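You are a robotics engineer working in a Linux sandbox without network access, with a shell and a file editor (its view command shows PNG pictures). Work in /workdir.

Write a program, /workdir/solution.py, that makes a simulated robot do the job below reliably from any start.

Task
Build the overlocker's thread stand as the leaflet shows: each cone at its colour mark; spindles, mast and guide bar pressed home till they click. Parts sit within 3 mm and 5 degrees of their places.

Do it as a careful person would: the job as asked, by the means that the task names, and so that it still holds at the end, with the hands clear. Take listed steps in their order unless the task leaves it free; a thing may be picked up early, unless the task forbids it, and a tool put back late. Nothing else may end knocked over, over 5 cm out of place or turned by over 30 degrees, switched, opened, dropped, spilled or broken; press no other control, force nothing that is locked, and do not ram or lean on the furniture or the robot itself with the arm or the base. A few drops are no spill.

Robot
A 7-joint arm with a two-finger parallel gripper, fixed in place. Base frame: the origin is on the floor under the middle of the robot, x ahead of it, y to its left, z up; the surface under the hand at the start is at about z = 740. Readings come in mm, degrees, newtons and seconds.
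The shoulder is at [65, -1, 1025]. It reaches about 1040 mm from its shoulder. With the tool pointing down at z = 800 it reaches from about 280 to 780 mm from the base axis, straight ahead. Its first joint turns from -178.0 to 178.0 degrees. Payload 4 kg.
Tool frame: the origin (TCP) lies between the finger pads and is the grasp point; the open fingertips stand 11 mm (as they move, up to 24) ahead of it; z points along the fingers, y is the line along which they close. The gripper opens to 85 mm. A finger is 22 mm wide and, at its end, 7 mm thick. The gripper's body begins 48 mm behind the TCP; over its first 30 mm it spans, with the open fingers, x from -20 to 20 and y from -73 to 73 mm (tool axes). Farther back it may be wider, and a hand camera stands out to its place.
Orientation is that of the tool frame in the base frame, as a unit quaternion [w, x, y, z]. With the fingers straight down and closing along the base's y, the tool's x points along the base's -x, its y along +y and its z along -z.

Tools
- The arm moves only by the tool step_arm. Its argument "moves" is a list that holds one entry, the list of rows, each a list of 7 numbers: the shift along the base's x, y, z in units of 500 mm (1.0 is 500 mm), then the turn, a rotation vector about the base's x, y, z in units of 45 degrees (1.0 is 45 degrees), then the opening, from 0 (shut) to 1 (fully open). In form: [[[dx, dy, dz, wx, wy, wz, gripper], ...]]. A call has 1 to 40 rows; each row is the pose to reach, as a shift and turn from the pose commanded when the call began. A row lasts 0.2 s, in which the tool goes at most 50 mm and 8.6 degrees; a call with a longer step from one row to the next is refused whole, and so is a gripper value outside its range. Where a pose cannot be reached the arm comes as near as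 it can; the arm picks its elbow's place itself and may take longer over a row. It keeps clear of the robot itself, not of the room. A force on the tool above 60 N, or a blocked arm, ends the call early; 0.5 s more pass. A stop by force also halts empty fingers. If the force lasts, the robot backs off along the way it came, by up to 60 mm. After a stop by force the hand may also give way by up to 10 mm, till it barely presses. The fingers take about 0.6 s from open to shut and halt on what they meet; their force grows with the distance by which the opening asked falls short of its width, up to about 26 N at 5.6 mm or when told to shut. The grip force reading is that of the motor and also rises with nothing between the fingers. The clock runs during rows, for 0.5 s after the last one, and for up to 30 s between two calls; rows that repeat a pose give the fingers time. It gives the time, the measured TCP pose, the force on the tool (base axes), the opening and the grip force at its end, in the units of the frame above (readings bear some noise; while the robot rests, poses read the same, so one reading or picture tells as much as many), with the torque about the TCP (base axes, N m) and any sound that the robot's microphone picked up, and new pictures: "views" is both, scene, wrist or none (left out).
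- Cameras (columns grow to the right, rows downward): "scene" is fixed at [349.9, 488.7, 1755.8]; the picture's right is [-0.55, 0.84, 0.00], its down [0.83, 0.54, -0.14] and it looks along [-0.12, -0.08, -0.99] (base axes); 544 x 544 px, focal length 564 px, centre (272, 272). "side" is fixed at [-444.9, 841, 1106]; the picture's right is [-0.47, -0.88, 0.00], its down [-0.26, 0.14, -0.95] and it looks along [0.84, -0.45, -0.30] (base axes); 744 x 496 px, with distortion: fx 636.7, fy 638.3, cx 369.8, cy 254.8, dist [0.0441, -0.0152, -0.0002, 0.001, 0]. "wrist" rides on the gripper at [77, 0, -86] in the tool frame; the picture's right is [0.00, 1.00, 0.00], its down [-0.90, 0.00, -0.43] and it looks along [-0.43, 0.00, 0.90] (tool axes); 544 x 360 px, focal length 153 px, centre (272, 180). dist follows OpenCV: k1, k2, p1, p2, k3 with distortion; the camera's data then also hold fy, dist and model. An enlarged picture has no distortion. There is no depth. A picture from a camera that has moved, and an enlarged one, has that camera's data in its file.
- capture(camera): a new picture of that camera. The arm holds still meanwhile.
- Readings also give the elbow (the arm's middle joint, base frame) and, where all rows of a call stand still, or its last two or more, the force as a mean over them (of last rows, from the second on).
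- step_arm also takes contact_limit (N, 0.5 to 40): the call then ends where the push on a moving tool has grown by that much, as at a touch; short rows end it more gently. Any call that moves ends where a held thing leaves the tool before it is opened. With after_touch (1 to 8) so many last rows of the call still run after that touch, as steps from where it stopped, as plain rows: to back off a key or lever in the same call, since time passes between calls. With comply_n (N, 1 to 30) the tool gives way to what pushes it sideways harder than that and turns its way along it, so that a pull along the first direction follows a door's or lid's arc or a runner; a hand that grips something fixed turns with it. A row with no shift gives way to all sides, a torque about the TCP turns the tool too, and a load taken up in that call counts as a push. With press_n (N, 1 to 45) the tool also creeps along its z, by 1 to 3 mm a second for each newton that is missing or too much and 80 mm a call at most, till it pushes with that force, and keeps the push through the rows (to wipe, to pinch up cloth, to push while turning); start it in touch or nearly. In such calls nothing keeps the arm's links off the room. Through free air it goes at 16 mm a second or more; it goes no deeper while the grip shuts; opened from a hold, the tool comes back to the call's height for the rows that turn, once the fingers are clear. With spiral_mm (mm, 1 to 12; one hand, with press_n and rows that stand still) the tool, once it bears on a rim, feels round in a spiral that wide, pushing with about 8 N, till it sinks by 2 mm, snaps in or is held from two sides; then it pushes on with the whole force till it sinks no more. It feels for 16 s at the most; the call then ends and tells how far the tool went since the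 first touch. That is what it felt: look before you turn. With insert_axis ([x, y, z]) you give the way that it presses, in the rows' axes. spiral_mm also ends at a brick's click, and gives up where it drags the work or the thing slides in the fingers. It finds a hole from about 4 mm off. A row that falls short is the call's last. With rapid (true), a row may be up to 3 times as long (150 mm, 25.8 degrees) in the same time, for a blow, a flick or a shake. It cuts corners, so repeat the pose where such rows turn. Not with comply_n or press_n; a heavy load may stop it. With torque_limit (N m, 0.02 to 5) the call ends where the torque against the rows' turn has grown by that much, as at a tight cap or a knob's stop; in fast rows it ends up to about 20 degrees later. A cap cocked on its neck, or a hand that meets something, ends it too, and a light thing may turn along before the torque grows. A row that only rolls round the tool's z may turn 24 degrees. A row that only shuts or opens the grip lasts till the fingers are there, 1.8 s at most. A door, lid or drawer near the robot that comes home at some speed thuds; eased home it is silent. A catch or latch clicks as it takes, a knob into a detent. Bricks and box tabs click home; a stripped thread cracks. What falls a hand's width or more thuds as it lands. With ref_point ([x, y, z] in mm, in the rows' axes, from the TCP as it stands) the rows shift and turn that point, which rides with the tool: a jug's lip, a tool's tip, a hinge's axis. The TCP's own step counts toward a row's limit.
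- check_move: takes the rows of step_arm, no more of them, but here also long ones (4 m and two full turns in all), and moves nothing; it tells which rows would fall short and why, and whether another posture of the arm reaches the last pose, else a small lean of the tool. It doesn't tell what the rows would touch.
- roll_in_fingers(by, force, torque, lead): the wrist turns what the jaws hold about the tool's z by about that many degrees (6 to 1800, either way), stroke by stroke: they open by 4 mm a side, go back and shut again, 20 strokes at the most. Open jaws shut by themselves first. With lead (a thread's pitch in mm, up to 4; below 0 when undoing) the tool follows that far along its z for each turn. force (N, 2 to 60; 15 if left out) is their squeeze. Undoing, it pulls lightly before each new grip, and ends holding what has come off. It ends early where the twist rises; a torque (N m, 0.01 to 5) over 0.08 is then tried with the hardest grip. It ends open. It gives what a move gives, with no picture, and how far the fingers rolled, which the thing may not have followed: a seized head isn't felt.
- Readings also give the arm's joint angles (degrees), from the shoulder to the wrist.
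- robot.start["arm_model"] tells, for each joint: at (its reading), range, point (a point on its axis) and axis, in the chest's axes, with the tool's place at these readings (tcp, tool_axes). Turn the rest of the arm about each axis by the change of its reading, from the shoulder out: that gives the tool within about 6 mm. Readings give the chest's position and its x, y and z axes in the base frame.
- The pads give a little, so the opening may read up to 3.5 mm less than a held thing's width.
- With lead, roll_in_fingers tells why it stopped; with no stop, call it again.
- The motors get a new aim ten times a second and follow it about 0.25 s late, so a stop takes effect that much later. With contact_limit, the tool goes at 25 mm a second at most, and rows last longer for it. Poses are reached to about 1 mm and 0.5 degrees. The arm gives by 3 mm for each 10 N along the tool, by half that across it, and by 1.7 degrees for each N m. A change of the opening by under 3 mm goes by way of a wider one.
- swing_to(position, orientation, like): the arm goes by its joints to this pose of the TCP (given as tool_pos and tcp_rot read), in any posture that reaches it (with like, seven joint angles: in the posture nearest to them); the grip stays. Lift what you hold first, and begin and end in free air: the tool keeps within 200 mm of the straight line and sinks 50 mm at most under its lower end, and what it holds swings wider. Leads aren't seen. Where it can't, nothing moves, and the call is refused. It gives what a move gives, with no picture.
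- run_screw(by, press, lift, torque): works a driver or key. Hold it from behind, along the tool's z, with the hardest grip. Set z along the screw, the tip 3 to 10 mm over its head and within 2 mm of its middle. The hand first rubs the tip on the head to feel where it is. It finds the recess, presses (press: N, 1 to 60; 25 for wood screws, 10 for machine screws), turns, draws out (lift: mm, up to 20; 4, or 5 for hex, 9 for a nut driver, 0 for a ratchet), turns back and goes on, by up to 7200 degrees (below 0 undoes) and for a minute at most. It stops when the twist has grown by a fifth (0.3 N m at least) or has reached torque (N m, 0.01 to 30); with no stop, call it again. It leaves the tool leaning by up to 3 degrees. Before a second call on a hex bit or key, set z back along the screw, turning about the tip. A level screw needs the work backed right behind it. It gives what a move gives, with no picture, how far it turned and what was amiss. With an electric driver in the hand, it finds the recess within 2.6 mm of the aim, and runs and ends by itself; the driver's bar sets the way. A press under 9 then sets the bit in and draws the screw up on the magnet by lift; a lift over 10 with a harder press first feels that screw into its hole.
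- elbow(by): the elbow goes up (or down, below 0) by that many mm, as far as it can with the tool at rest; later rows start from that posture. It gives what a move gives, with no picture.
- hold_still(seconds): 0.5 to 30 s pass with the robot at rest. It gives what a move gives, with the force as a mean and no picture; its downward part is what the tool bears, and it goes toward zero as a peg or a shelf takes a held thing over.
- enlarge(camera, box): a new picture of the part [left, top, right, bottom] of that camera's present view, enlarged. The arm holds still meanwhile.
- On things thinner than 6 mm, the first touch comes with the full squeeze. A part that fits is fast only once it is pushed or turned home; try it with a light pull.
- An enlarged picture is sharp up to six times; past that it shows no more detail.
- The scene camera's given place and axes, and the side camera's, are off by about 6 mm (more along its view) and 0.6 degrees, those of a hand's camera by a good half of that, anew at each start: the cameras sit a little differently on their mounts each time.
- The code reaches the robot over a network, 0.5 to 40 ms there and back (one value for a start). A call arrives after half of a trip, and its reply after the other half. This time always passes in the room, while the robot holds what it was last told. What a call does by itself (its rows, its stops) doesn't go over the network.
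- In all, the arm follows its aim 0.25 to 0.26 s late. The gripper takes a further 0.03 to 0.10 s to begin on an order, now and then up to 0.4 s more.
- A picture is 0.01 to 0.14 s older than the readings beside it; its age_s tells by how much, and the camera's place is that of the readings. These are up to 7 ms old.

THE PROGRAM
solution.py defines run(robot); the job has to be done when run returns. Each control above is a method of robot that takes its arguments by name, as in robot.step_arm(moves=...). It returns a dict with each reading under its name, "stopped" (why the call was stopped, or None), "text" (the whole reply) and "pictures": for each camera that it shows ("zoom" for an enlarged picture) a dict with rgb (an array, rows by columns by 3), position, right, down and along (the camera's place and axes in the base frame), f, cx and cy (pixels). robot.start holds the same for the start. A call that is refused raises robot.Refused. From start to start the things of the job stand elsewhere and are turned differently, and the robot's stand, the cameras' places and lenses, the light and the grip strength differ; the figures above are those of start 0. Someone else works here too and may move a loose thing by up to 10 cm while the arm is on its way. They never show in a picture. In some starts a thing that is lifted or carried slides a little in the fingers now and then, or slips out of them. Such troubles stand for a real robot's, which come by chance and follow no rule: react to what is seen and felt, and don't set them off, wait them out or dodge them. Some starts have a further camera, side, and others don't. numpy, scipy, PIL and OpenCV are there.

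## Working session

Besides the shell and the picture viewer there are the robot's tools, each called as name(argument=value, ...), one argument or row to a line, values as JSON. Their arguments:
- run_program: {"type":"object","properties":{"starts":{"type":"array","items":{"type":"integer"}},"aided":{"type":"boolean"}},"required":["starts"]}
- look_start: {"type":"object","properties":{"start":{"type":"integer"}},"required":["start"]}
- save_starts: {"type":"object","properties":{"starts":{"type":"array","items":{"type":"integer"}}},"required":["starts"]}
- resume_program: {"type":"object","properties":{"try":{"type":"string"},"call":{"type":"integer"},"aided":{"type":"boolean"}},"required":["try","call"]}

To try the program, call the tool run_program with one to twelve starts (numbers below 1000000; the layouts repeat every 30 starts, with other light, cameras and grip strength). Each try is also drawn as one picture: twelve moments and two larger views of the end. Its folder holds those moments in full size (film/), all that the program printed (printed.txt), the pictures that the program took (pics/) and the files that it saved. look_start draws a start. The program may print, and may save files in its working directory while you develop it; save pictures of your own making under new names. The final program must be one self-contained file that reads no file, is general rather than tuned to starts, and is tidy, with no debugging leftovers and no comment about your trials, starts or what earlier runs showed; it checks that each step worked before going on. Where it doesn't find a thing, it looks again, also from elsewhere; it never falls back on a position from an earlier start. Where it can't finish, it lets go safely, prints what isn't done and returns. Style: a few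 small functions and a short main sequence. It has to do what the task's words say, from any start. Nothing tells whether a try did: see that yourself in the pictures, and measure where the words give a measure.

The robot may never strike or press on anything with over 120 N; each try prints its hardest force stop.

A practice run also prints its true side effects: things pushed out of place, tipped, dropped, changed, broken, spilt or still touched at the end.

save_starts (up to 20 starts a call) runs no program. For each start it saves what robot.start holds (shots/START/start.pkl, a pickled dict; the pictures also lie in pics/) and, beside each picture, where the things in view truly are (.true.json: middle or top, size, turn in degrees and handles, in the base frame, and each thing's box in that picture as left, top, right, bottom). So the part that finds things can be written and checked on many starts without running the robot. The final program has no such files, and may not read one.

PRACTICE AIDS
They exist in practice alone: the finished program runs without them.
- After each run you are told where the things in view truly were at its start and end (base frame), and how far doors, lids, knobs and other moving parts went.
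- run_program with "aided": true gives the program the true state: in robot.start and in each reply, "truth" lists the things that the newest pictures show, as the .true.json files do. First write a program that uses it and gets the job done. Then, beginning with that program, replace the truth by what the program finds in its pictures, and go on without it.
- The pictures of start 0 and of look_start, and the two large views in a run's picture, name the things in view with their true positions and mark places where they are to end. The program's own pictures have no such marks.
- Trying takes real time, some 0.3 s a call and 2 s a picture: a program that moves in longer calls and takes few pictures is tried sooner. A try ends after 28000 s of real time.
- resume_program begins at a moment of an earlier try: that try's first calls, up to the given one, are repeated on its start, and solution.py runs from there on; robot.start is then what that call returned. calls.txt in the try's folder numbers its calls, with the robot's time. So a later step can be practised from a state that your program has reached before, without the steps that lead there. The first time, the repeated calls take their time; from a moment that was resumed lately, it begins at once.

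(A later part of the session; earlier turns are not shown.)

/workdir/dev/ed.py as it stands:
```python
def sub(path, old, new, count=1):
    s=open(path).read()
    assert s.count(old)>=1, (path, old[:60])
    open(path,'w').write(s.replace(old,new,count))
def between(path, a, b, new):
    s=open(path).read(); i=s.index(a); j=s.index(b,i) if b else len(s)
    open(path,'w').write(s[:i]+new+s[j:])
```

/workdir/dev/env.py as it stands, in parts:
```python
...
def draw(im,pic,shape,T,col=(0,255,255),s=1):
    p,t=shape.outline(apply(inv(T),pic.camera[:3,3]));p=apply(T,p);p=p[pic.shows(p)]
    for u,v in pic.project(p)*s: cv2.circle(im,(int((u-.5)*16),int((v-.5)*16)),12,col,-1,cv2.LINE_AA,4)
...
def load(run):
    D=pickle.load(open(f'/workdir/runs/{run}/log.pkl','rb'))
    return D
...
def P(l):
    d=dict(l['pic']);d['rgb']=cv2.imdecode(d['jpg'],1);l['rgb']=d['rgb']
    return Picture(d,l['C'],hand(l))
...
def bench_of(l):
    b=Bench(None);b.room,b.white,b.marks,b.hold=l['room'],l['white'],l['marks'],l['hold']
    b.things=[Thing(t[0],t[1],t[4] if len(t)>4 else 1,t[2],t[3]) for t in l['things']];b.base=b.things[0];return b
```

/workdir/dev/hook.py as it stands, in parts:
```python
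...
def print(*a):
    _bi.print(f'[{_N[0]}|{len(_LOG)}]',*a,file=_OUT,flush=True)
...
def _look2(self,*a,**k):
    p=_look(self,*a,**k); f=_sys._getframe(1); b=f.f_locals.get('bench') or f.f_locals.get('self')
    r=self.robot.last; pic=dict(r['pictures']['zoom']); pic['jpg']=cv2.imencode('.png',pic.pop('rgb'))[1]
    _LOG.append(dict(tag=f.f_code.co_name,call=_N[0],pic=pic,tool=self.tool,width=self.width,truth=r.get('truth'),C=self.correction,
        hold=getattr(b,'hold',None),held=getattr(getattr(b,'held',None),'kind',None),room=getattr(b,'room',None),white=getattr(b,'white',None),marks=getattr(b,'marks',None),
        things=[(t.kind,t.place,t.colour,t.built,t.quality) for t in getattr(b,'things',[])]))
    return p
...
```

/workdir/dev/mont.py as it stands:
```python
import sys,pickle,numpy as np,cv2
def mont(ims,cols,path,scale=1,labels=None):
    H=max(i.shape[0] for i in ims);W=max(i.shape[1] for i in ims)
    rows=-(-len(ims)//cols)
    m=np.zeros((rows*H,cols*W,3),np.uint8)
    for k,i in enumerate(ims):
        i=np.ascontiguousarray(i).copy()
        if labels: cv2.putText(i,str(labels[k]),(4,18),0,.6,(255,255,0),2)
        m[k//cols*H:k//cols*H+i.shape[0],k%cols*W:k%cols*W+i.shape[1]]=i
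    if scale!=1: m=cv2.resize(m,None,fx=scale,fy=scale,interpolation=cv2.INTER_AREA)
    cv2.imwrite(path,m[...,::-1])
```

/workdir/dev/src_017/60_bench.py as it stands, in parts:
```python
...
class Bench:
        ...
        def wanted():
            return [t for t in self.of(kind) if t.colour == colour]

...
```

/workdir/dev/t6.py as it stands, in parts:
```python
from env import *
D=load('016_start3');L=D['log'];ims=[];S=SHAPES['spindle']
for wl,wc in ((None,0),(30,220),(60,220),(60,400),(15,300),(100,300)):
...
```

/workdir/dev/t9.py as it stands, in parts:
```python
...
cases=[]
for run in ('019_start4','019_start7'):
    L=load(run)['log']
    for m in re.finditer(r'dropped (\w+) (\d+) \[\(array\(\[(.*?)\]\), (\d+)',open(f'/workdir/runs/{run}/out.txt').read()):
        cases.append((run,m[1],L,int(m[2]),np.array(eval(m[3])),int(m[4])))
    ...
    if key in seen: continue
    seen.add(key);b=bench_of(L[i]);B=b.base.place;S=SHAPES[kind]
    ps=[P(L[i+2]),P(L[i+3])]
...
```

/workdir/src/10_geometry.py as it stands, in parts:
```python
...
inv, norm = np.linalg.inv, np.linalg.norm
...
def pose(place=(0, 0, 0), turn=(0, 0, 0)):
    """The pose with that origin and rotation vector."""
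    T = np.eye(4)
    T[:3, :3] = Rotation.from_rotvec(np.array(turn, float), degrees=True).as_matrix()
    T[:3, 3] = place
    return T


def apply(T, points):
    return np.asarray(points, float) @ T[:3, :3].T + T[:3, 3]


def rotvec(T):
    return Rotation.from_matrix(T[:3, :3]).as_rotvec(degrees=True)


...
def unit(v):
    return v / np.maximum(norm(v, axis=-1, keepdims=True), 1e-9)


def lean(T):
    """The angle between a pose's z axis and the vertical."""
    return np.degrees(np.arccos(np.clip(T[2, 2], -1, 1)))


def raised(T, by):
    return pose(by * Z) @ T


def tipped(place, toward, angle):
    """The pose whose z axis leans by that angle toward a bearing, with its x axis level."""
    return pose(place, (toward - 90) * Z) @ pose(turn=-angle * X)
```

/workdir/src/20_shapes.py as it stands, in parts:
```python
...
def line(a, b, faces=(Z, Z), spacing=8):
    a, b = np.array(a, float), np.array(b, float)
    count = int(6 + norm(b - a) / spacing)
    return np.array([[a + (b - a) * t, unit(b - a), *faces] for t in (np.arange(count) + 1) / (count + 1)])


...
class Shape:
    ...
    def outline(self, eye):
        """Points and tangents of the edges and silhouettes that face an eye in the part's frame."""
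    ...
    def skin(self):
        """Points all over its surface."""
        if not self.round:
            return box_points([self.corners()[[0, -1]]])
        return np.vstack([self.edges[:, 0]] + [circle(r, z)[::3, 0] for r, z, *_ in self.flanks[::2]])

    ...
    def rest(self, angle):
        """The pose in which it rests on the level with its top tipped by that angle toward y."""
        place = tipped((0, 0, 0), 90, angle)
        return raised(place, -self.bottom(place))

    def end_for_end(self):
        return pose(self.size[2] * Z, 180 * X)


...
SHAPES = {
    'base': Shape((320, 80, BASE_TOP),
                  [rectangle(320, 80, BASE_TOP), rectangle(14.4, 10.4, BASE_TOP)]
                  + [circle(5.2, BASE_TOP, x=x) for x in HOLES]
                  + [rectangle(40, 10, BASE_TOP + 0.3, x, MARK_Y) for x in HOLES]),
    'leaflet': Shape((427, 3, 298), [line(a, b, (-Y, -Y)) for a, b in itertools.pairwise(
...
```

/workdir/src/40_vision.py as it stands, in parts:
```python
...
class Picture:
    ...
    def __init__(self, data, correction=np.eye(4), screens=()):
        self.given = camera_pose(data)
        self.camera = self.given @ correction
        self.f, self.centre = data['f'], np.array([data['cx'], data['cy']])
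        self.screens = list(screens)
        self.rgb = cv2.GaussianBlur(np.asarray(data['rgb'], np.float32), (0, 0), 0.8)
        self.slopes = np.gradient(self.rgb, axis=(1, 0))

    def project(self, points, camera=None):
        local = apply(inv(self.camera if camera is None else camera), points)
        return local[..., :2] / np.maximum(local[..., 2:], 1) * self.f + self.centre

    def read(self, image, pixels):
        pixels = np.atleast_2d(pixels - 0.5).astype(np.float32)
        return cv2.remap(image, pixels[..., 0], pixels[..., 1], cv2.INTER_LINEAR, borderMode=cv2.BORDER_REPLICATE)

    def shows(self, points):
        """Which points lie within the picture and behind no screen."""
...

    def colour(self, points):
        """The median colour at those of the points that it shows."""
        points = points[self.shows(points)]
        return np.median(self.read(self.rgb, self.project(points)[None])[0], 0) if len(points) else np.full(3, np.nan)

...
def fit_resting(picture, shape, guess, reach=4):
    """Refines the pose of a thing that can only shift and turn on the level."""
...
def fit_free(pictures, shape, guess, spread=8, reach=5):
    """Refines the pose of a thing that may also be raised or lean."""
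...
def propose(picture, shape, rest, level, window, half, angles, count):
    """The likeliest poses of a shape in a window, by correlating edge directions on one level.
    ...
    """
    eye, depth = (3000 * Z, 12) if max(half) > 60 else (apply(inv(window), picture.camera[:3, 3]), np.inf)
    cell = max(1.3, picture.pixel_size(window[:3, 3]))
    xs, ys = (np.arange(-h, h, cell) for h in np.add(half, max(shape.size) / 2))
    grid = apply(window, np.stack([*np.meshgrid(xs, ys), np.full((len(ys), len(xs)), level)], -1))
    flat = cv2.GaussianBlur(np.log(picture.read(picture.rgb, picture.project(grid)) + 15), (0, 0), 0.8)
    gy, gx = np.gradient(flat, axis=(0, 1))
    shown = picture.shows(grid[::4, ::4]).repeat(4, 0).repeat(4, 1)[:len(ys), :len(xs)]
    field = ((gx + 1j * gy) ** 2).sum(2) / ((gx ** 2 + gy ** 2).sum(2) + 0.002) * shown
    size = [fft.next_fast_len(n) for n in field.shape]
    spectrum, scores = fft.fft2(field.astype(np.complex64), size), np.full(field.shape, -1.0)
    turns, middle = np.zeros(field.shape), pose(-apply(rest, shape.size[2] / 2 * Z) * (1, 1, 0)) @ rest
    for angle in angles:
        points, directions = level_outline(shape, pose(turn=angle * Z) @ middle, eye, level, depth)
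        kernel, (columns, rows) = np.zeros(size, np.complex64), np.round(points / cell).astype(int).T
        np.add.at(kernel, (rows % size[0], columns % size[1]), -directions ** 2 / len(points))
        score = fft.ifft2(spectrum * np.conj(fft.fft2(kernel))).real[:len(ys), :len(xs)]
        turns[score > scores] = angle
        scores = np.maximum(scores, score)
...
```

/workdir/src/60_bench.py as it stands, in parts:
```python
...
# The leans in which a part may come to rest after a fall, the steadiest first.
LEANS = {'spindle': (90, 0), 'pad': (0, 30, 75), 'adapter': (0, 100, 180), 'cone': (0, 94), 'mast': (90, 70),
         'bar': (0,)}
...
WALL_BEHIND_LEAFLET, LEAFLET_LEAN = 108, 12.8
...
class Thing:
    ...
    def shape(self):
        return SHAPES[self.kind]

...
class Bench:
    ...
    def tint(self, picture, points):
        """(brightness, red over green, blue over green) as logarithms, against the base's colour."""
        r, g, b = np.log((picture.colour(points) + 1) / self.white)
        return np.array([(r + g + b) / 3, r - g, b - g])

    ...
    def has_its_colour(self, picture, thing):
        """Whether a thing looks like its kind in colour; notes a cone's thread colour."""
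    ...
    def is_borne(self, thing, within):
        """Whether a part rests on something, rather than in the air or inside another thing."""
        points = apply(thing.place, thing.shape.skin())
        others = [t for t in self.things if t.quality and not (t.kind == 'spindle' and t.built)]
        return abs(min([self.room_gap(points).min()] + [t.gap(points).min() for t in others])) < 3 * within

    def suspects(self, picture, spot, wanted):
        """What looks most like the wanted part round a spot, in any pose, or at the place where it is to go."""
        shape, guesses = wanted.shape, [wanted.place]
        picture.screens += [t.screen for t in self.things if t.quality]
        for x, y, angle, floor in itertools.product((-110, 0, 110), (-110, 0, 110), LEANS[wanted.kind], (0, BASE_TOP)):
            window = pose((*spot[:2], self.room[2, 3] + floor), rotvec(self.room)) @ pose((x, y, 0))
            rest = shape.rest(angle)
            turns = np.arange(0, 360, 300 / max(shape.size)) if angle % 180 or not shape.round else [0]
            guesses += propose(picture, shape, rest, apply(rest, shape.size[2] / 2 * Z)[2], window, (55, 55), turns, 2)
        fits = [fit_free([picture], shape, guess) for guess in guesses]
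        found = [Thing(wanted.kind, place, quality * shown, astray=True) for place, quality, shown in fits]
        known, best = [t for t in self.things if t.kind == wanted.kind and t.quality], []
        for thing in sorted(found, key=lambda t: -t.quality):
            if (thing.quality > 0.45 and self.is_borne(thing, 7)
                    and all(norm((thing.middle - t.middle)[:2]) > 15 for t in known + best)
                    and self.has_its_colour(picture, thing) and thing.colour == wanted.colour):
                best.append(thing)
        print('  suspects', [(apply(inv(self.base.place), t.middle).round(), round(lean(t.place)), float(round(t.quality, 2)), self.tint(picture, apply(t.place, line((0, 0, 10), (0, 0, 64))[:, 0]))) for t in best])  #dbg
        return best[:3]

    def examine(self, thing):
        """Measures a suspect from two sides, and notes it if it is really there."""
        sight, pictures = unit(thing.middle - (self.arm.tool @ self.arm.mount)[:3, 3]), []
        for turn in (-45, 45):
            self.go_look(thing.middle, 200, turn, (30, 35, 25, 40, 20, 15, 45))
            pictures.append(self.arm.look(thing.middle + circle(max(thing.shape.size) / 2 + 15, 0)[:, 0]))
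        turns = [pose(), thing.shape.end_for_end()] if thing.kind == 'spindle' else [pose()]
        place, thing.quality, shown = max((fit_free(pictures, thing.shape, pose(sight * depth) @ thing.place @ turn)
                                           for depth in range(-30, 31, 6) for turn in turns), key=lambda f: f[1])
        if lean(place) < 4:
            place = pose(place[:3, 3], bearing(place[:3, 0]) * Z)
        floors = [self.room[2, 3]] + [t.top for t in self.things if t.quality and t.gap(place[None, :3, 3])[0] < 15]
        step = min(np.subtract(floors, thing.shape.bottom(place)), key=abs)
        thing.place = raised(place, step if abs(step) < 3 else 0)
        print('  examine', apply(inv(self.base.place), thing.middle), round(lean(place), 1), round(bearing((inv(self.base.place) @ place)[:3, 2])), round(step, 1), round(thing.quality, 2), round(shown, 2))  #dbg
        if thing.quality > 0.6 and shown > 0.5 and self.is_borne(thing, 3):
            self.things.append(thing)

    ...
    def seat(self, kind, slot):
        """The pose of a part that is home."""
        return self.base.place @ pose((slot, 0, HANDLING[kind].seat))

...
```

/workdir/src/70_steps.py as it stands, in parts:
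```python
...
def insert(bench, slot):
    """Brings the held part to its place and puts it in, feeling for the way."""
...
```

View /workdir/pics/show.png

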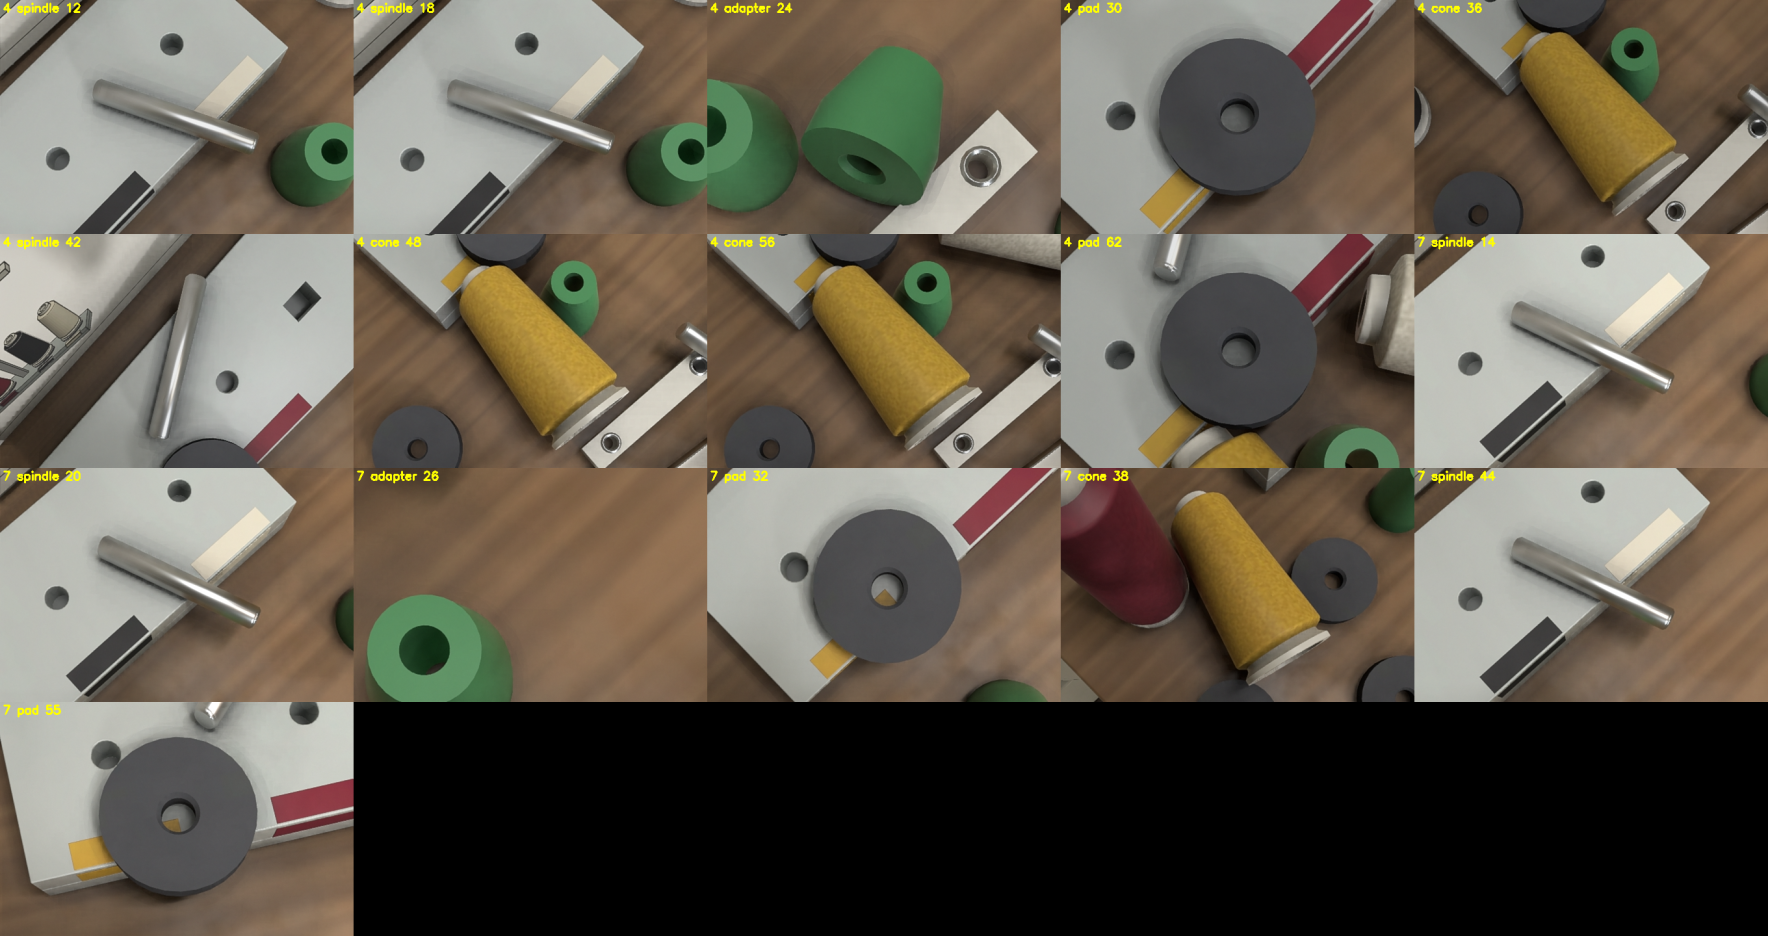

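```bash
cd /workdir/dev; cat >> env.py <<'EOF'

def bench_near(L,i):
    while not L[i]['things']: i-=1
    return bench_of(L[i])
EOF
sed -i "s/b=bench_of(L\[i\])/b=bench_near(L,i)/" t9.py; sed -i "s/b=f.f_locals.get('bench') or/b=f.f_locals.get('bench') or f.f_locals.get('b') or/" hook.py; python3 t9.py
```

```text
4 spindle 12 90 0.85/0.80 far 0.74 0.74 [0.2 1.2 0.3] 89 | 0.85/0.89 far 0.78 0.82 [0.2 1.2 0.3] 89 | 0.79/0.84 far 0.77 0.76 [0.2 1.1 0.2] 89 | 0.63/0.65 far 0.74 0.67 [0.2 1.  0.2] 89
4 adapter 24 106 0.89/0.34 far 0.83 0.81 [0.  0.5 0.2] 106 | 0.88/0.38 far 0.81 0.80 [0.  0.5 0.3] 107 | 0.88/0.31 far 0.77 0.76 [0.1 0.5 0.3] 107 | 0.88/0.30 far 0.71 0.79 [-0.1  0.6 -0.2] 106
4 pad 30 0 0.98/0.95 far 0.90 0.90 [ 0.6  1.1 -0.1] 0 | 0.90/0.84 far 0.94 0.93 [ 0.5  1.  -0.3] 2 | 0.90/0.87 far 0.93 0.93 [ 0.5  1.  -0.3] 1 | 0.88/0.86 far 0.94 0.96 [ 0.5  1.  -0.3] 1
4 cone 36 94 0.67/0.36 far 0.88 0.83 [ 0.1  0.6 -1.1] 94 | 0.76/0.39 far 0.83 0.76 [ 0.7  0.6 -0.1] 95 | 0.78/0.41 far 0.75 0.77 [0.6 0.6 0.3] 95 | 0.69/0.41 far 0.71 0.83 [0.5 0.  1.1] 95
4 spindle 42 90 0.84/0.82 far 0.64 0.78 [0.3 1.  0.7] 89 | 0.88/0.86 far 0.64 0.78 [0.3 1.1 0.8] 89 | 0.86/0.85 far 0.68 0.80 [0.3 1.1 0.8] 89 | 0.66/0.68 far 0.50 0.77 [0.4 1.1 0.8] 90
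7 spindle 14 90 0.74/0.73 far 0.74 0.72 [-1.8  0.4  0.4] 90 | 0.74/0.67 far 0.75 0.77 [-1.9  0.4  0.4] 90 | 0.70/0.65 far 0.75 0.77 [-1.9  0.4  0.3] 90 | 0.61/0.52 far 0.69 0.72 [-1.6 -0.   0.2] 89
7 pad 32 0 0.97/0.97 far 0.85 0.94 [-1.4 -0.1 -0. ] 1 | 0.98/0.97 far 0.94 0.94 [-1.4 -0.1 -0.2] 1 | 0.96/0.96 far 0.93 0.91 [-1.4 -0.1 -0.4] 1 | 0.93/0.92 far 0.88 0.92 [-1.4 -0.1 -0.4] 1
7 cone 38 94 0.73/0.34 far 0.82 0.83 [-1.8 -0.4  1.5] 95 | 0.74/0.37 far 0.90 0.81 [-1.6 -0.5  1.2] 95 | 0.77/0.46 far 0.90 0.87 [-1.7 -0.5  1.3] 95 | 0.73/0.36 far 0.86 0.82 [-1.9 -0.4  0.8] 94
```

View /workdir/pics/show.png

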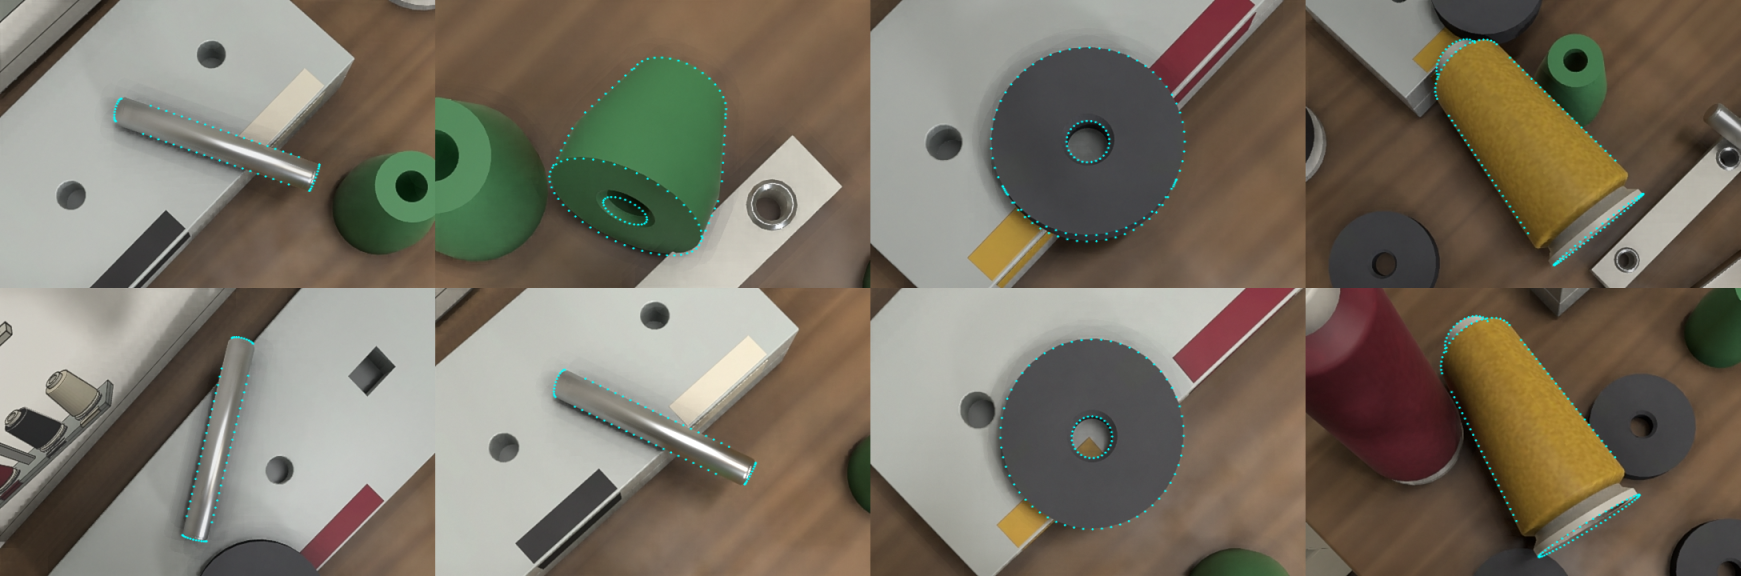

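```bash
cd /workdir; python3 - <<'EOF'
import sys;sys.path.insert(0,'dev')
from ed import *
f='src/60_bench.py'
sub(f,", self.tint(picture, apply(t.place, line((0, 0, 10), (0, 0, 64))[:, 0]))) for t in best])  #dbg",") for t in best])  #dbg")
sub(f,"'adapter': (0, 100, 180)","'adapter': (0, 106, 180)")
sub(f,'''        turns = [pose(), thing.shape.end_for_end()] if thing.kind == 'spindle' else [pose()]
        place, thing.quality, shown = max((fit_free(pictures, thing.shape, pose(sight * depth) @ thing.place @ turn)
                                           for depth in range(-30, 31, 6) for turn in turns), key=lambda f: f[1])
''','''        place, thing.quality, shown = max((fit_free(pictures, thing.shape, pose(sight * depth) @ thing.place)
                                           for depth in range(-30, 31, 6)), key=lambda f: f[1])
''')
sub(f,'''        picture.screens += [t.screen for t in self.things if t.quality]
''','''        picture.screens += [t.screen for t in self.things if t.quality]
        picture.overlook(self.base.shape, self.base.place)
''')
f='src/40_vision.py'
sub(f,'''        self.slopes = np.gradient(self.rgb, axis=(1, 0))
''','''        self.slopes = np.gradient(self.rgb, axis=(1, 0))
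        self.heeded = np.ones(self.rgb.shape[:2], np.float32)
''')
sub(f,'''    def colour(self, points):''','''    def overlook(self, shape, place):
        """From now on, the edges of this known shape aren't taken for those of anything else."""
        points, tangents = shape.outline(apply(inv(place), self.camera[:3, 3]))
        strokes = self.project(apply(place, np.stack([points - 4 * tangents, points + 4 * tangents], 1)))
        cv2.polylines(self.heeded, list(strokes.astype(np.int32)), False, 0, 4)
        self.slopes = [slope * self.heeded[..., None] for slope in self.slopes]

    def colour(self, points):''')
sub(f,'''    field = ((gx + 1j * gy) ** 2).sum(2) / ((gx ** 2 + gy ** 2).sum(2) + 0.002) * shown
''','''    field = ((gx + 1j * gy) ** 2).sum(2) / ((gx ** 2 + gy ** 2).sum(2) + 0.002) * shown
    field *= picture.read(picture.heeded, picture.project(grid))
''')
EOF
cd dev; cat > t10.py <<'EOF'
from env import *
import re,io,contextlib
def spot_of(p,l):
    eye,al=p.camera[:3,3],p.camera[:3,:3]@unit(np.array([*((np.array(l['rgb'].shape[1::-1])/2-p.centre)/p.f),1]));return eye+al*(740-eye[2])/al[2]
cases=[]
for run in ('019_start4','019_start7'):
    L=load(run)['log']
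    for m in re.finditer(r'dropped (\w+) (\d+) ',open(f'/workdir/runs/{run}/out.txt').read()):
        for k in (0,1): cases.append((run,m[1],L,int(m[2])+k))
L=load('016_start3')['log'];cases+=[('016_start3','spindle',L,i) for i in (23,29,35,33,27)]
L=load('017_start5')['log'];cases+=[('017_start5','pad',L,i) for i in (55,57)]
ims=[];lab=[]
cols={36:0,37:0,48:2,49:2,56:3,57:3,38:0,39:0}
for run,kind,L,i in [c for c in cases if c[1] in sys.argv[1:]]:
    l=L[i];b=bench_near(L,i);p=P(l);B=b.base.place
    if kind!='spindle':
        tr=[np.array(t['centre']) for t in l['truth'] if t['tilt']<3]
        b.things=[t for t in b.things if t.kind!=kind or any(norm(t.middle-c)<6 for c in tr)]
    with contextlib.redirect_stdout(io.StringIO()) as f: S=b.suspects(p,spot_of(p,l),Thing(kind,b.seat(kind,124),colour=cols.get(i) if kind=='cone' else None))
    print(run[-1],kind,i,f.getvalue().strip().replace('array','')[9:230],' TRUE',[(apply(inv(B),t['centre']).round(),t['tilt']) for t in l['truth'] if kind in t['name'].split()[-1] and t['centre'][2]>700 and all(norm(t['centre']-u.middle)>6 for u in b.things if u.quality)])
    im=l['rgb'].copy()
    for t in S: draw(im,p,t.shape,t.place)
    ims.append(im);lab.append(f'{run[-1]} {i}')
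mont(ims,4,'/workdir/pics/show.png',0.8,lab)
EOF
python3 t10.py pad adapter cone | sed 's/array//g; s/  */ /g' & python3 t10.py spindle | sed 's/array//g; s/  */ /g' > /tmp/sp.txt; wait; cat /tmp/sp.txt
```

```text
4 adapter 24 [(([ 100., -168., 41.]), 99, 0.65)] TRUE [(([ 93., -153., 18.]), 106)]
4 adapter 25 [(([ 92., -152., 18.]), 106, 0.78)] TRUE [(([ 93., -153., 18.]), 106)]
4 pad 30 [(([-97., -32., 28.]), 1, 0.79)] TRUE [(([-98., -33., 29.]), 0)]
4 pad 31 [(([-97., -32., 26.]), 2, 0.81), (([-110., 62., 28.]), 68, 0.68)] TRUE [(([-98., -33., 29.]), 0)]
4 cone 36 [(([-137., -96., 23.]), 94, 0.75), (([-61., -80., 49.]), 95, 0.49)] TRUE [(([-138., -96., 24.]), 94)]
4 cone 37 [(([-138., -95., 23.]), 94, 0.76), (([-62., -81., 48.]), 98, 0.45)] TRUE [(([-138., -96., 24.]), 94)]
4 cone 48 [(([187., -84., 23.]), 94, 0.89), (([ 67., -175., 23.]), 91, 0.5), (([109., -76., 21.]), 92, 0.47), (([ 209., -115., 23.]), 94, 0.45)] TRUE [(([-138., -96., 24.]), 94), (([187., -86., 24.]), 94)]
4 cone 49 [] TRUE [(([-138., -96., 24.]), 94), (([187., -86., 24.]), 94)]
4 cone 56 [(([-19., -98., 28.]), 96, 0.76)] TRUE [(([-138., -96., 24.]), 94), (([187., -86., 24.]), 94), (([-20., -98., 23.]), 94)]
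4 cone 57 [(([-20., -97., 23.]), 93, 0.63), (([-38., -97., 50.]), 104, 0.49)] TRUE [(([-138., -96., 24.]), 94), (([187., -86., 24.]), 94), (([-20., -98., 23.]), 94)]
4 pad 62 [(([-96., -31., 27.]), 1, 0.72), (([ 100., -161., 24.]), 2, 0.64), (([ 185., -136., 27.]), 76, 0.61), (([ 37., -242., 28.]), 75, 0.59), (([ 7., -141., 26.]), 71, 0.59)] TRUE [(([-96., -33., 29.]), 0), (([ 101., -159., 5.]), 180)]
4 pad 63 [(([-95., -31., 28.]), 1, 0.84), (([-0., 47., 51.]), 66, 0.48)] TRUE [(([-96., -33., 29.]), 0), (([ 101., -159., 5.]), 180)]
7 adapter 26 [] TRUE []
7 adapter 27 [] TRUE []
7 pad 32 [(([-104., -31., 28.]), 3, 0.9), (([-69., 61., 28.]), 75, 0.46)] TRUE [(([-102., -31., 28.]), 0)]
7 pad 33 [(([-104., -31., 27.]), 1, 0.88), (([ 38., -37., 50.]), 84, 0.46)] TRUE [(([-102., -31., 28.]), 0)]
7 cone 38 [(([-220., -79., 22.]), 94, 0.86)] TRUE [(([-219., -79., 22.]), 94)]
7 cone 39 [(([-220., -79., 26.]), 99, 0.83)] TRUE [(([-219., -79., 22.]), 94)]
7 pad 55 [(([ 60., -140., 6.]), 1, 0.74), (([-104., -30., 26.]), 1, 0.6), (([ -61., -227., 28.]), 83, 0.5), (([ 86., -52., 49.]), 74, 0.45)] TRUE [(([-102., -31., 28.]), 0), (([ 61., -139., 9.]), 11)]
7 pad 56 [(([-104., -31., 27.]), 1, 0.9), (([-83., 53., 51.]), 76, 0.52)] TRUE [(([-102., -31., 28.]), 0), (([ 61., -139., 9.]), 11)]
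5 pad 55 [] TRUE [(([-231., 151., 25.]), 74)]
5 pad 57 [(([-233., 140., 50.]), 76, 0.51)] TRUE [(([-231., 151., 25.]), 74)]
4 spindle 12 [(([196., 66., 34.]), 7, 0.62), (([202., 85., 2.]), 85, 0.61), (([161., 62., 7.]), 90, 0.56), (([144., 62., 7.]), 90, 0.51)] TRUE [(([ 99., -28., 30.]), 90)]
4 spindle 13 [(([ 98., -26., 35.]), 90, 0.77), (([112., 67., 31.]), 90, 0.64), (([143., 66., 31.]), 88, 0.61), (([220., 87., 4.]), 90, 0.61)] TRUE [(([ 99., -28., 30.]), 90)]
4 spindle 18 [(([ 97., -27., 29.]), 93, 0.72), (([ -66., -162., 61.]), 3, 0.62), (([ -46., -169., 37.]), 3, 0.59)] TRUE [(([ 99., -28., 30.]), 90)]
4 spindle 19 [(([ 99., -27., 30.]), 90, 0.79), (([219., 88., 3.]), 91, 0.58), (([143., 66., 32.]), 92, 0.54)] TRUE [(([ 99., -28., 30.]), 90)]
4 spindle 42 [(([-229., 95., 36.]), 6, 0.67), (([40., 68., 5.]), 93, 0.56), (([-6., 74., 60.]), 2, 0.52), (([-107., -52., 5.]), 90, 0.46), (([-220., 79., 30.]), 94, 0.46)] TRUE [(([-60., 23., 30.]), 90), (([ 99., -28., 30.]), 90)]
4 spindle 43 [(([-61., 26., 31.]), 89, 0.66), (([16., 72., 39.]), 5, 0.54), (([-69., -3., 61.]), 6, 0.51), (([-85., 14., 29.]), 90, 0.49), (([-42., 34., 29.]), 89, 0.49)] TRUE [(([-60., 23., 30.]), 90), (([ 99., -28., 30.]), 90)]
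7 spindle 14 [(([75., 78., 30.]), 91, 0.73), (([150., 81., 29.]), 92, 0.59), (([184., 82., 30.]), 89, 0.58), (([30., 86., 36.]), 4, 0.58), (([-8., 66., 28.]), 92, 0.51)] TRUE [(([ 95., -32., 29.]), 90)]
7 spindle 15 [(([ 93., -32., 30.]), 89, 0.71), (([69., 68., 28.]), 90, 0.56), (([183., 82., 29.]), 90, 0.47)] TRUE [(([ 95., -32., 29.]), 90)]
7 spindle 20 [(([ -26., -171., 61.]), 4, 0.7), (([ -66., -182., 30.]), 90, 0.64), (([ 48., -168., 62.]), 3, 0.55), (([ 90., -35., 30.]), 90, 0.52), (([ -85., -175., 37.]), 2, 0.49)] TRUE [(([ 95., -32., 29.]), 90), (([ -29., -202., 15.]), 90)]
7 spindle 21 [(([-14., 69., 5.]), 94, 0.47), (([ 91., -31., 33.]), 90, 0.46), (([182., 82., 30.]), 90, 0.46)] TRUE [(([ 95., -32., 29.]), 90), (([ -29., -202., 15.]), 90)]
7 spindle 44 [(([-193., 93., 6.]), 90, 0.68), (([-69., 23., 30.]), 92, 0.59), (([33., 78., 61.]), 7, 0.52), (([-104., -32., 37.]), 4, 0.49), (([-79., 58., 29.]), 90, 0.48)] TRUE [(([ 95., -32., 29.]), 90), (([ -29., -202., 15.]), 90), (([-60., 27., 29.]), 90)]
7 spindle 45 [(([182., 82., 30.]), 90, 0.51)] TRUE [(([ 95., -32., 29.]), 90), (([ -29., -202., 15.]), 90), (([-60., 27., 29.]), 90)]
3 spindle 23 [(([ 137., -173., 29.]), 88, 0.58), (([ -12., -323., 36.]), 5, 0.49), (([ 3., -263., 5.]), 90, 0.46)] TRUE [(([ 151., -168., 5.]), 90)]
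3 spindle 29 [(([ 146., -167., 31.]), 91, 0.6), (([174., -67., 7.]), 89, 0.55), (([196., 7., 61.]), 3, 0.5)] TRUE [(([ 151., -168., 5.]), 90)]
3 spindle 35 [(([153., -87., 37.]), 2, 0.58), (([-28., -52., 30.]), 90, 0.57), (([ 142., -175., 28.]), 85, 0.56), (([ -55., -180., 29.]), 92, 0.54), (([ 16., -186., 5.]), 89, 0.48)] TRUE [(([ 156., -171., 5.]), 90)]
3 spindle 33 [(([ 138., -164., 30.]), 90, 0.67), (([164., -69., 30.]), 88, 0.61), (([ 35., -38., 29.]), 90, 0.52), (([-150., -7., 29.]), 87, 0.51), (([155., -6., 29.]), 87, 0.5), (([ 69., -38., 30.]), 89, 0.48)] TRUE [(([ 151., -168., 5.]), 90)]
3 spindle 27 [(([ 153., -168., 4.]), 89, 0.5)] TRUE [(([ 151., -168., 5.]), 90)]
```

```bash
cd /workdir/dev; cat > t11.py <<'EOF'
from env import *
S=SHAPES['spindle'];ims=[]
for run,idx in (('019_start4',(12,42)),('019_start7',(14,20,21,44,45))):
  L=load(run)['log']
  for i in idx:
    l=L[i];b=bench_near(L,i);p=P(l);B=b.base.place;im=l['rgb'].copy()
    p2=P(l);p2.screens+=[t.screen for t in b.things if t.quality];p2.overlook(b.base.shape,B)
    for t in l['truth']:
        if t['name']=='spindle' and t['tilt']>45 and p.shows(np.array([t['centre']],float))[0]:
            c=np.array(t['centre'],float)
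            f=max((fit_resting(p,S,tipped(c+(dx,0,0),a,90)@pose(-37*Z)) for a in range(0,180,6) for dx in(-1.5,1.5)),key=lambda f:f[1])
            f2=fit_free([p2],S,f[0]);th=Thing('spindle',f2[0]);w=pose((c[0]+20,c[1]-15,c[2]-5),rotvec(b.room))
            G=propose(p2,S,S.rest(90),5,w,(55,55),np.arange(0,360,4),12)
            rank=[k for k,g in enumerate(G) if norm(apply(g,37*Z)-c)<8]
            print(run[-1],i,apply(inv(B),c).round(),'q',round(f[1],2),'masked',np.round(f2[1:],2),'borne',b.is_borne(th,7),'col',b.has_its_colour(p2,th),b.tint(p2,apply(th.place,line((0,0,15),(0,0,60))[:,0])),'rank',rank,len(G))
    ims.append(im)
mont(ims,4,'/workdir/pics/show.png',0.8)
EOF
python3 t11.py
```

```text
4 12 [ 99. -28.  30.] q 0.74 masked [0.69 1.  ] borne True col True [0.17 0.01 0.01] rank [0] 12
4 42 [-60.  23.  30.] q 0.68 masked [0.62 1.  ] borne True col True [0.3  0.02 0.02] rank [] 12
4 42 [ 99. -28.  30.] q 0.54 masked [0.45 1.  ] borne True col True [-0.47  0.01 -0.02] rank [1] 12
7 14 [ 95. -32.  29.] q 0.72 masked [0.72 1.  ] borne True col True [0.11 0.01 0.03] rank [0] 12
7 20 [ 95. -32.  29.] q 0.73 masked [0.71 1.  ] borne True col True [-0.81  0.02 -0.03] rank [0] 12
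7 20 [ -29. -202.   15.] q 0.57 masked [0.52 0.66] borne True col True [-0.61  0.02 -0.01] rank [] 12
7 21 [ 95. -32.  29.] q 0.74 masked [0.74 1.  ] borne True col True [0.1  0.01 0.02] rank [0] 12
7 44 [ 95. -32.  29.] q 0.53 masked [0.54 1.  ] borne True col True [-0.73  0.03 -0.03] rank [0] 9
7 44 [-60.  27.  29.] q 0.84 masked [0.81 1.  ] borne True col True [0.13 0.01 0.03] rank [] 12
7 45 [ 95. -32.  29.] q 0.74 masked [0.69 1.  ] borne True col True [0.07 0.   0.02] rank [0, 1] 12
7 45 [-60.  27.  29.] q 0.53 masked [0.52 0.76] borne True col True [-0.82  0.   -0.03] rank [0] 12
```

View /workdir/pics/show.png

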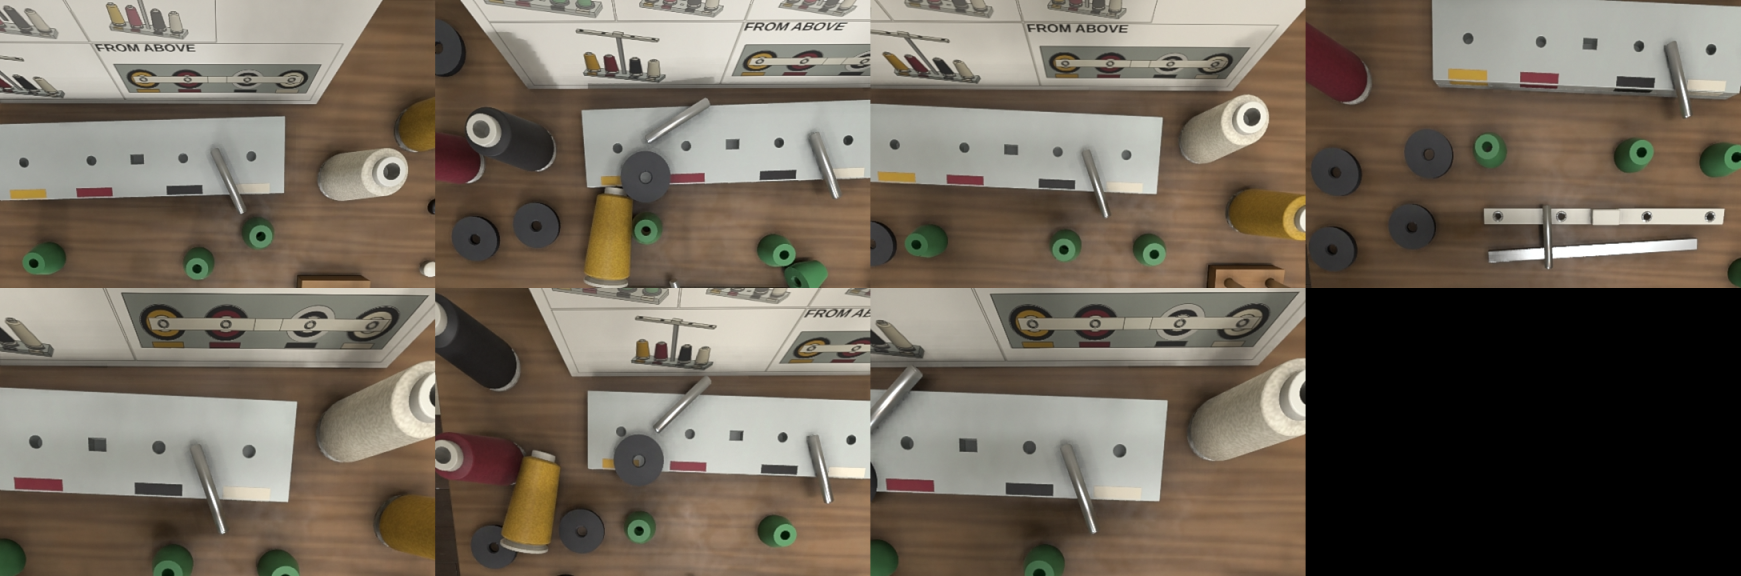

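```bash
cd /workdir; python3 - <<'EOF'
import sys;sys.path.insert(0,'dev')
from ed import *
f='src/60_bench.py'
between(f,'    def is_borne(','    def examine(','''    def is_borne(self, thing, within):
        """Whether a part rests on something, rather than in the air or inside another thing."""
        others = [t for t in self.things if t.quality and not (t.kind == 'spindle' and t.built)]
        lowered, lifted = (min(gap(apply(raised(thing.place, by), thing.shape.skin())).min()
                               for gap in [self.room_gap] + [t.gap for t in others]) for by in (-within, within))
        return lowered < 0 and lifted > -within

    def hide_known(self, picture):
        """Takes the leaflet and all known things out of what a picture shows."""
        picture.screens.append((self.room @ pose(turn=-LEAFLET_LEAN * X), (-216, -14, -10), (216, 110, 300)))
        for thing in self.things:
            if thing.quality:
                picture.screens.append(thing.screen)
                picture.overlook(thing.shape, thing.place)

    def suspects(self, picture, spot, wanted):
        """What looks most like the wanted part round a spot, in any pose, or at the place where it is to go."""
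        shape, guesses, tiles = wanted.shape, [wanted.place], (-110, 0, 110)
        self.hide_known(picture)
        for x, y, floor, angle in itertools.product(tiles, tiles, (0, 11, 23), LEANS[wanted.kind]):
            window = pose((*spot[:2], self.room[2, 3] + floor), rotvec(self.room)) @ pose((x, y, 0))
            rest = shape.rest(angle)
            turns = np.arange(0, 360, 300 / max(shape.size)) if angle % 180 or not shape.round else [0]
            guesses += propose(picture, shape, rest, apply(rest, shape.size[2] / 2 * Z)[2], window, (55, 55), turns, 2)
        fits = [fit_free([picture], shape, guess) for guess in guesses]
        found = [Thing(wanted.kind, place, quality * shown, astray=True) for place, quality, shown in fits]
        known, best = [t for t in self.things if t.kind == wanted.kind and t.quality], []
        for thing in sorted(found, key=lambda t: -t.quality):
            if (thing.quality > 0.4 and all(norm(thing.middle - t.middle) > 20 for t in known + best)
                    and self.has_its_colour(picture, thing) and thing.colour == wanted.colour
                    and self.is_borne(thing, 6)):
                best.append(thing)
        print('  suspects', [(apply(inv(self.base.place), t.middle).round(), round(lean(t.place)), float(round(t.quality, 2))) for t in best])  #dbg
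        return best[:3]

''')
EOF
cd dev; python3 t10.py pad adapter cone | sed 's/array//g; s/  */ /g; s/[][()]//g; s/\.,/,/g' & python3 t10.py spindle | sed 's/array//g; s/  */ /g; s/[][()]//g; s/\.,/,/g' > /tmp/sp.txt; wait; cat /tmp/sp.txt
```

```text
4 adapter 24  93, -152, 20, 106, 0.61 TRUE  93, -153, 18, 106
4 adapter 25  93, -152, 16, 106, 0.67,  91, -149, 36, 103, 0.51 TRUE  93, -153, 18, 106
4 pad 30 -97, -32, 28, 1, 0.78 TRUE -98, -33, 29, 0
4 pad 31 -97, -32, 26, 2, 0.81, -58, 57, 28, 70, 0.62, -124, 61, 29, 70, 0.55 TRUE -98, -33, 29, 0
4 cone 36  -18, -190, 46, 102, 0.42 TRUE -138, -96, 24, 94
4 cone 37 -62, -81, 47, 98, 0.47 TRUE -138, -96, 24, 94
4 cone 48 187, -84, 23, 94, 0.83, 109, -76, 21, 92, 0.47,  76, -171, 46, 94, 0.44 TRUE -138, -96, 24, 94, 187, -86, 24, 94
4 cone 49  TRUE -138, -96, 24, 94, 187, -86, 24, 94
4 cone 56 -19, -98, 28, 96, 0.76 TRUE -138, -96, 24, 94, 187, -86, 24, 94, -20, -98, 23, 94
4 cone 57 -20, -97, 23, 93, 0.63 TRUE -138, -96, 24, 94, 187, -86, 24, 94, -20, -98, 23, 94
4 pad 62 -96, -31, 27, 0, 0.72,  97, -160, 27, 23, 0.63,  7, -141, 26, 71, 0.59,  185, -136, 27, 74, 0.48 TRUE -96, -33, 29, 0,  101, -159, 5, 180
4 pad 63 -95, -31, 27, 1, 0.85, -123, 58, 38, 70, 0.56 TRUE -96, -33, 29, 0,  101, -159, 5, 180
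7 adapter 26  TRUE 
7 adapter 27  TRUE 
7 pad 32 -104, -31, 28, 3, 0.9 TRUE -102, -31, 28, 0
7 pad 33 -104, -31, 26, 1, 0.89 TRUE -102, -31, 28, 0
7 cone 38 -220, -79, 22, 94, 0.82, -220, -95, 36, 92, 0.43 TRUE -219, -79, 22, 94
7 cone 39 -220, -79, 26, 99, 0.78 TRUE -219, -79, 22, 94
7 pad 55  61, -140, 4, 1, 0.74,  59, -143, 28, 29, 0.63, -104, -29, 26, 1, 0.6,  86, -52, 48, 74, 0.45, -33, -47, 37, 72, 0.41 TRUE -102, -31, 28, 0,  61, -139, 9, 11
7 pad 56 -104, -31, 26, 1, 0.9 TRUE -102, -31, 28, 0,  61, -139, 9, 11
5 pad 55  TRUE -231, 151, 25, 74
5 pad 57  TRUE -231, 151, 25, 74
4 spindle 12 101, -32, 29, 89, 0.6 TRUE  99, -28, 30, 90
4 spindle 13  99, -27, 29, 89, 0.71, 86, -6, 59, 2, 0.43 TRUE  99, -28, 30, 90
4 spindle 18  97, -27, 28, 92, 0.75,  -49, -195, 23, 96, 0.44 TRUE  99, -28, 30, 90
4 spindle 19  99, -27, 30, 90, 0.79 TRUE  99, -28, 30, 90
4 spindle 42 -58, 22, 29, 89, 0.46, -107, -52, 5, 90, 0.46 TRUE -60, 23, 30, 90,  99, -28, 30, 90
4 spindle 43 -61, 25, 30, 90, 0.66, -89, 12, 27, 90, 0.46, 85, 7, 29, 89, 0.41 TRUE -60, 23, 30, 90,  99, -28, 30, 90
7 spindle 14 84, -9, 60, 3, 0.68,  99, -43, 28, 90, 0.49, 156, -6, 28, 90, 0.49 TRUE  95, -32, 29, 90
7 spindle 15  93, -32, 30, 89, 0.71 TRUE  95, -32, 29, 90
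7 spindle 20  -66, -224, 16, 90, 0.62,  -38, -200, 32, 87, 0.61,  7, -217, 16, 93, 0.52,  90, -35, 30, 91, 0.49 TRUE  95, -32, 29, 90,  -29, -202, 15, 90
7 spindle 21  96, -25, 28, 90, 0.48 TRUE  95, -32, 29, 90,  -29, -202, 15, 90
7 spindle 44 -69, 23, 29, 92, 0.56,  76, -28, 28, 90, 0.42 TRUE  95, -32, 29, 90,  -29, -202, 15, 90, -60, 27, 29, 90
7 spindle 45  96, -25, 26, 91, 0.45 TRUE  95, -32, 29, 90,  -29, -202, 15, 90, -60, 27, 29, 90
3 spindle 23  -12, -323, 36, 5, 0.49,  139, -174, 27, 86, 0.48,  3, -263, 5, 90, 0.46,  84, -318, 36, 3, 0.45 TRUE  151, -168, 5, 90
3 spindle 29 174, -67, 7, 89, 0.55,  146, -169, 5, 90, 0.54, 157, -12, 28, 92, 0.47 TRUE  151, -168, 5, 90
3 spindle 35 153, -87, 37, 2, 0.58,  151, -172, 6, 89, 0.54,  16, -186, 5, 89, 0.48,  -26, -186, 5, 90, 0.44,  3, -296, 36, 5, 0.43,  -87, -177, 4, 89, 0.42,  TRUE  156, -171, 5, 90
3 spindle 33  138, -166, 27, 90, 0.61,  35, -38, 28, 90, 0.52, -150, -6, 28, 87, 0.51, 156, -6, 28, 92, 0.51,  148, -168, 5, 90, 0.48,  69, -38, 29, 89, 0.46,  -13 TRUE  151, -168, 5, 90
3 spindle 27  160, -163, 27, 93, 0.51,  153, -168, 4, 89, 0.48,  395, -165, 6, 93, 0.44 TRUE  151, -168, 5, 90
```

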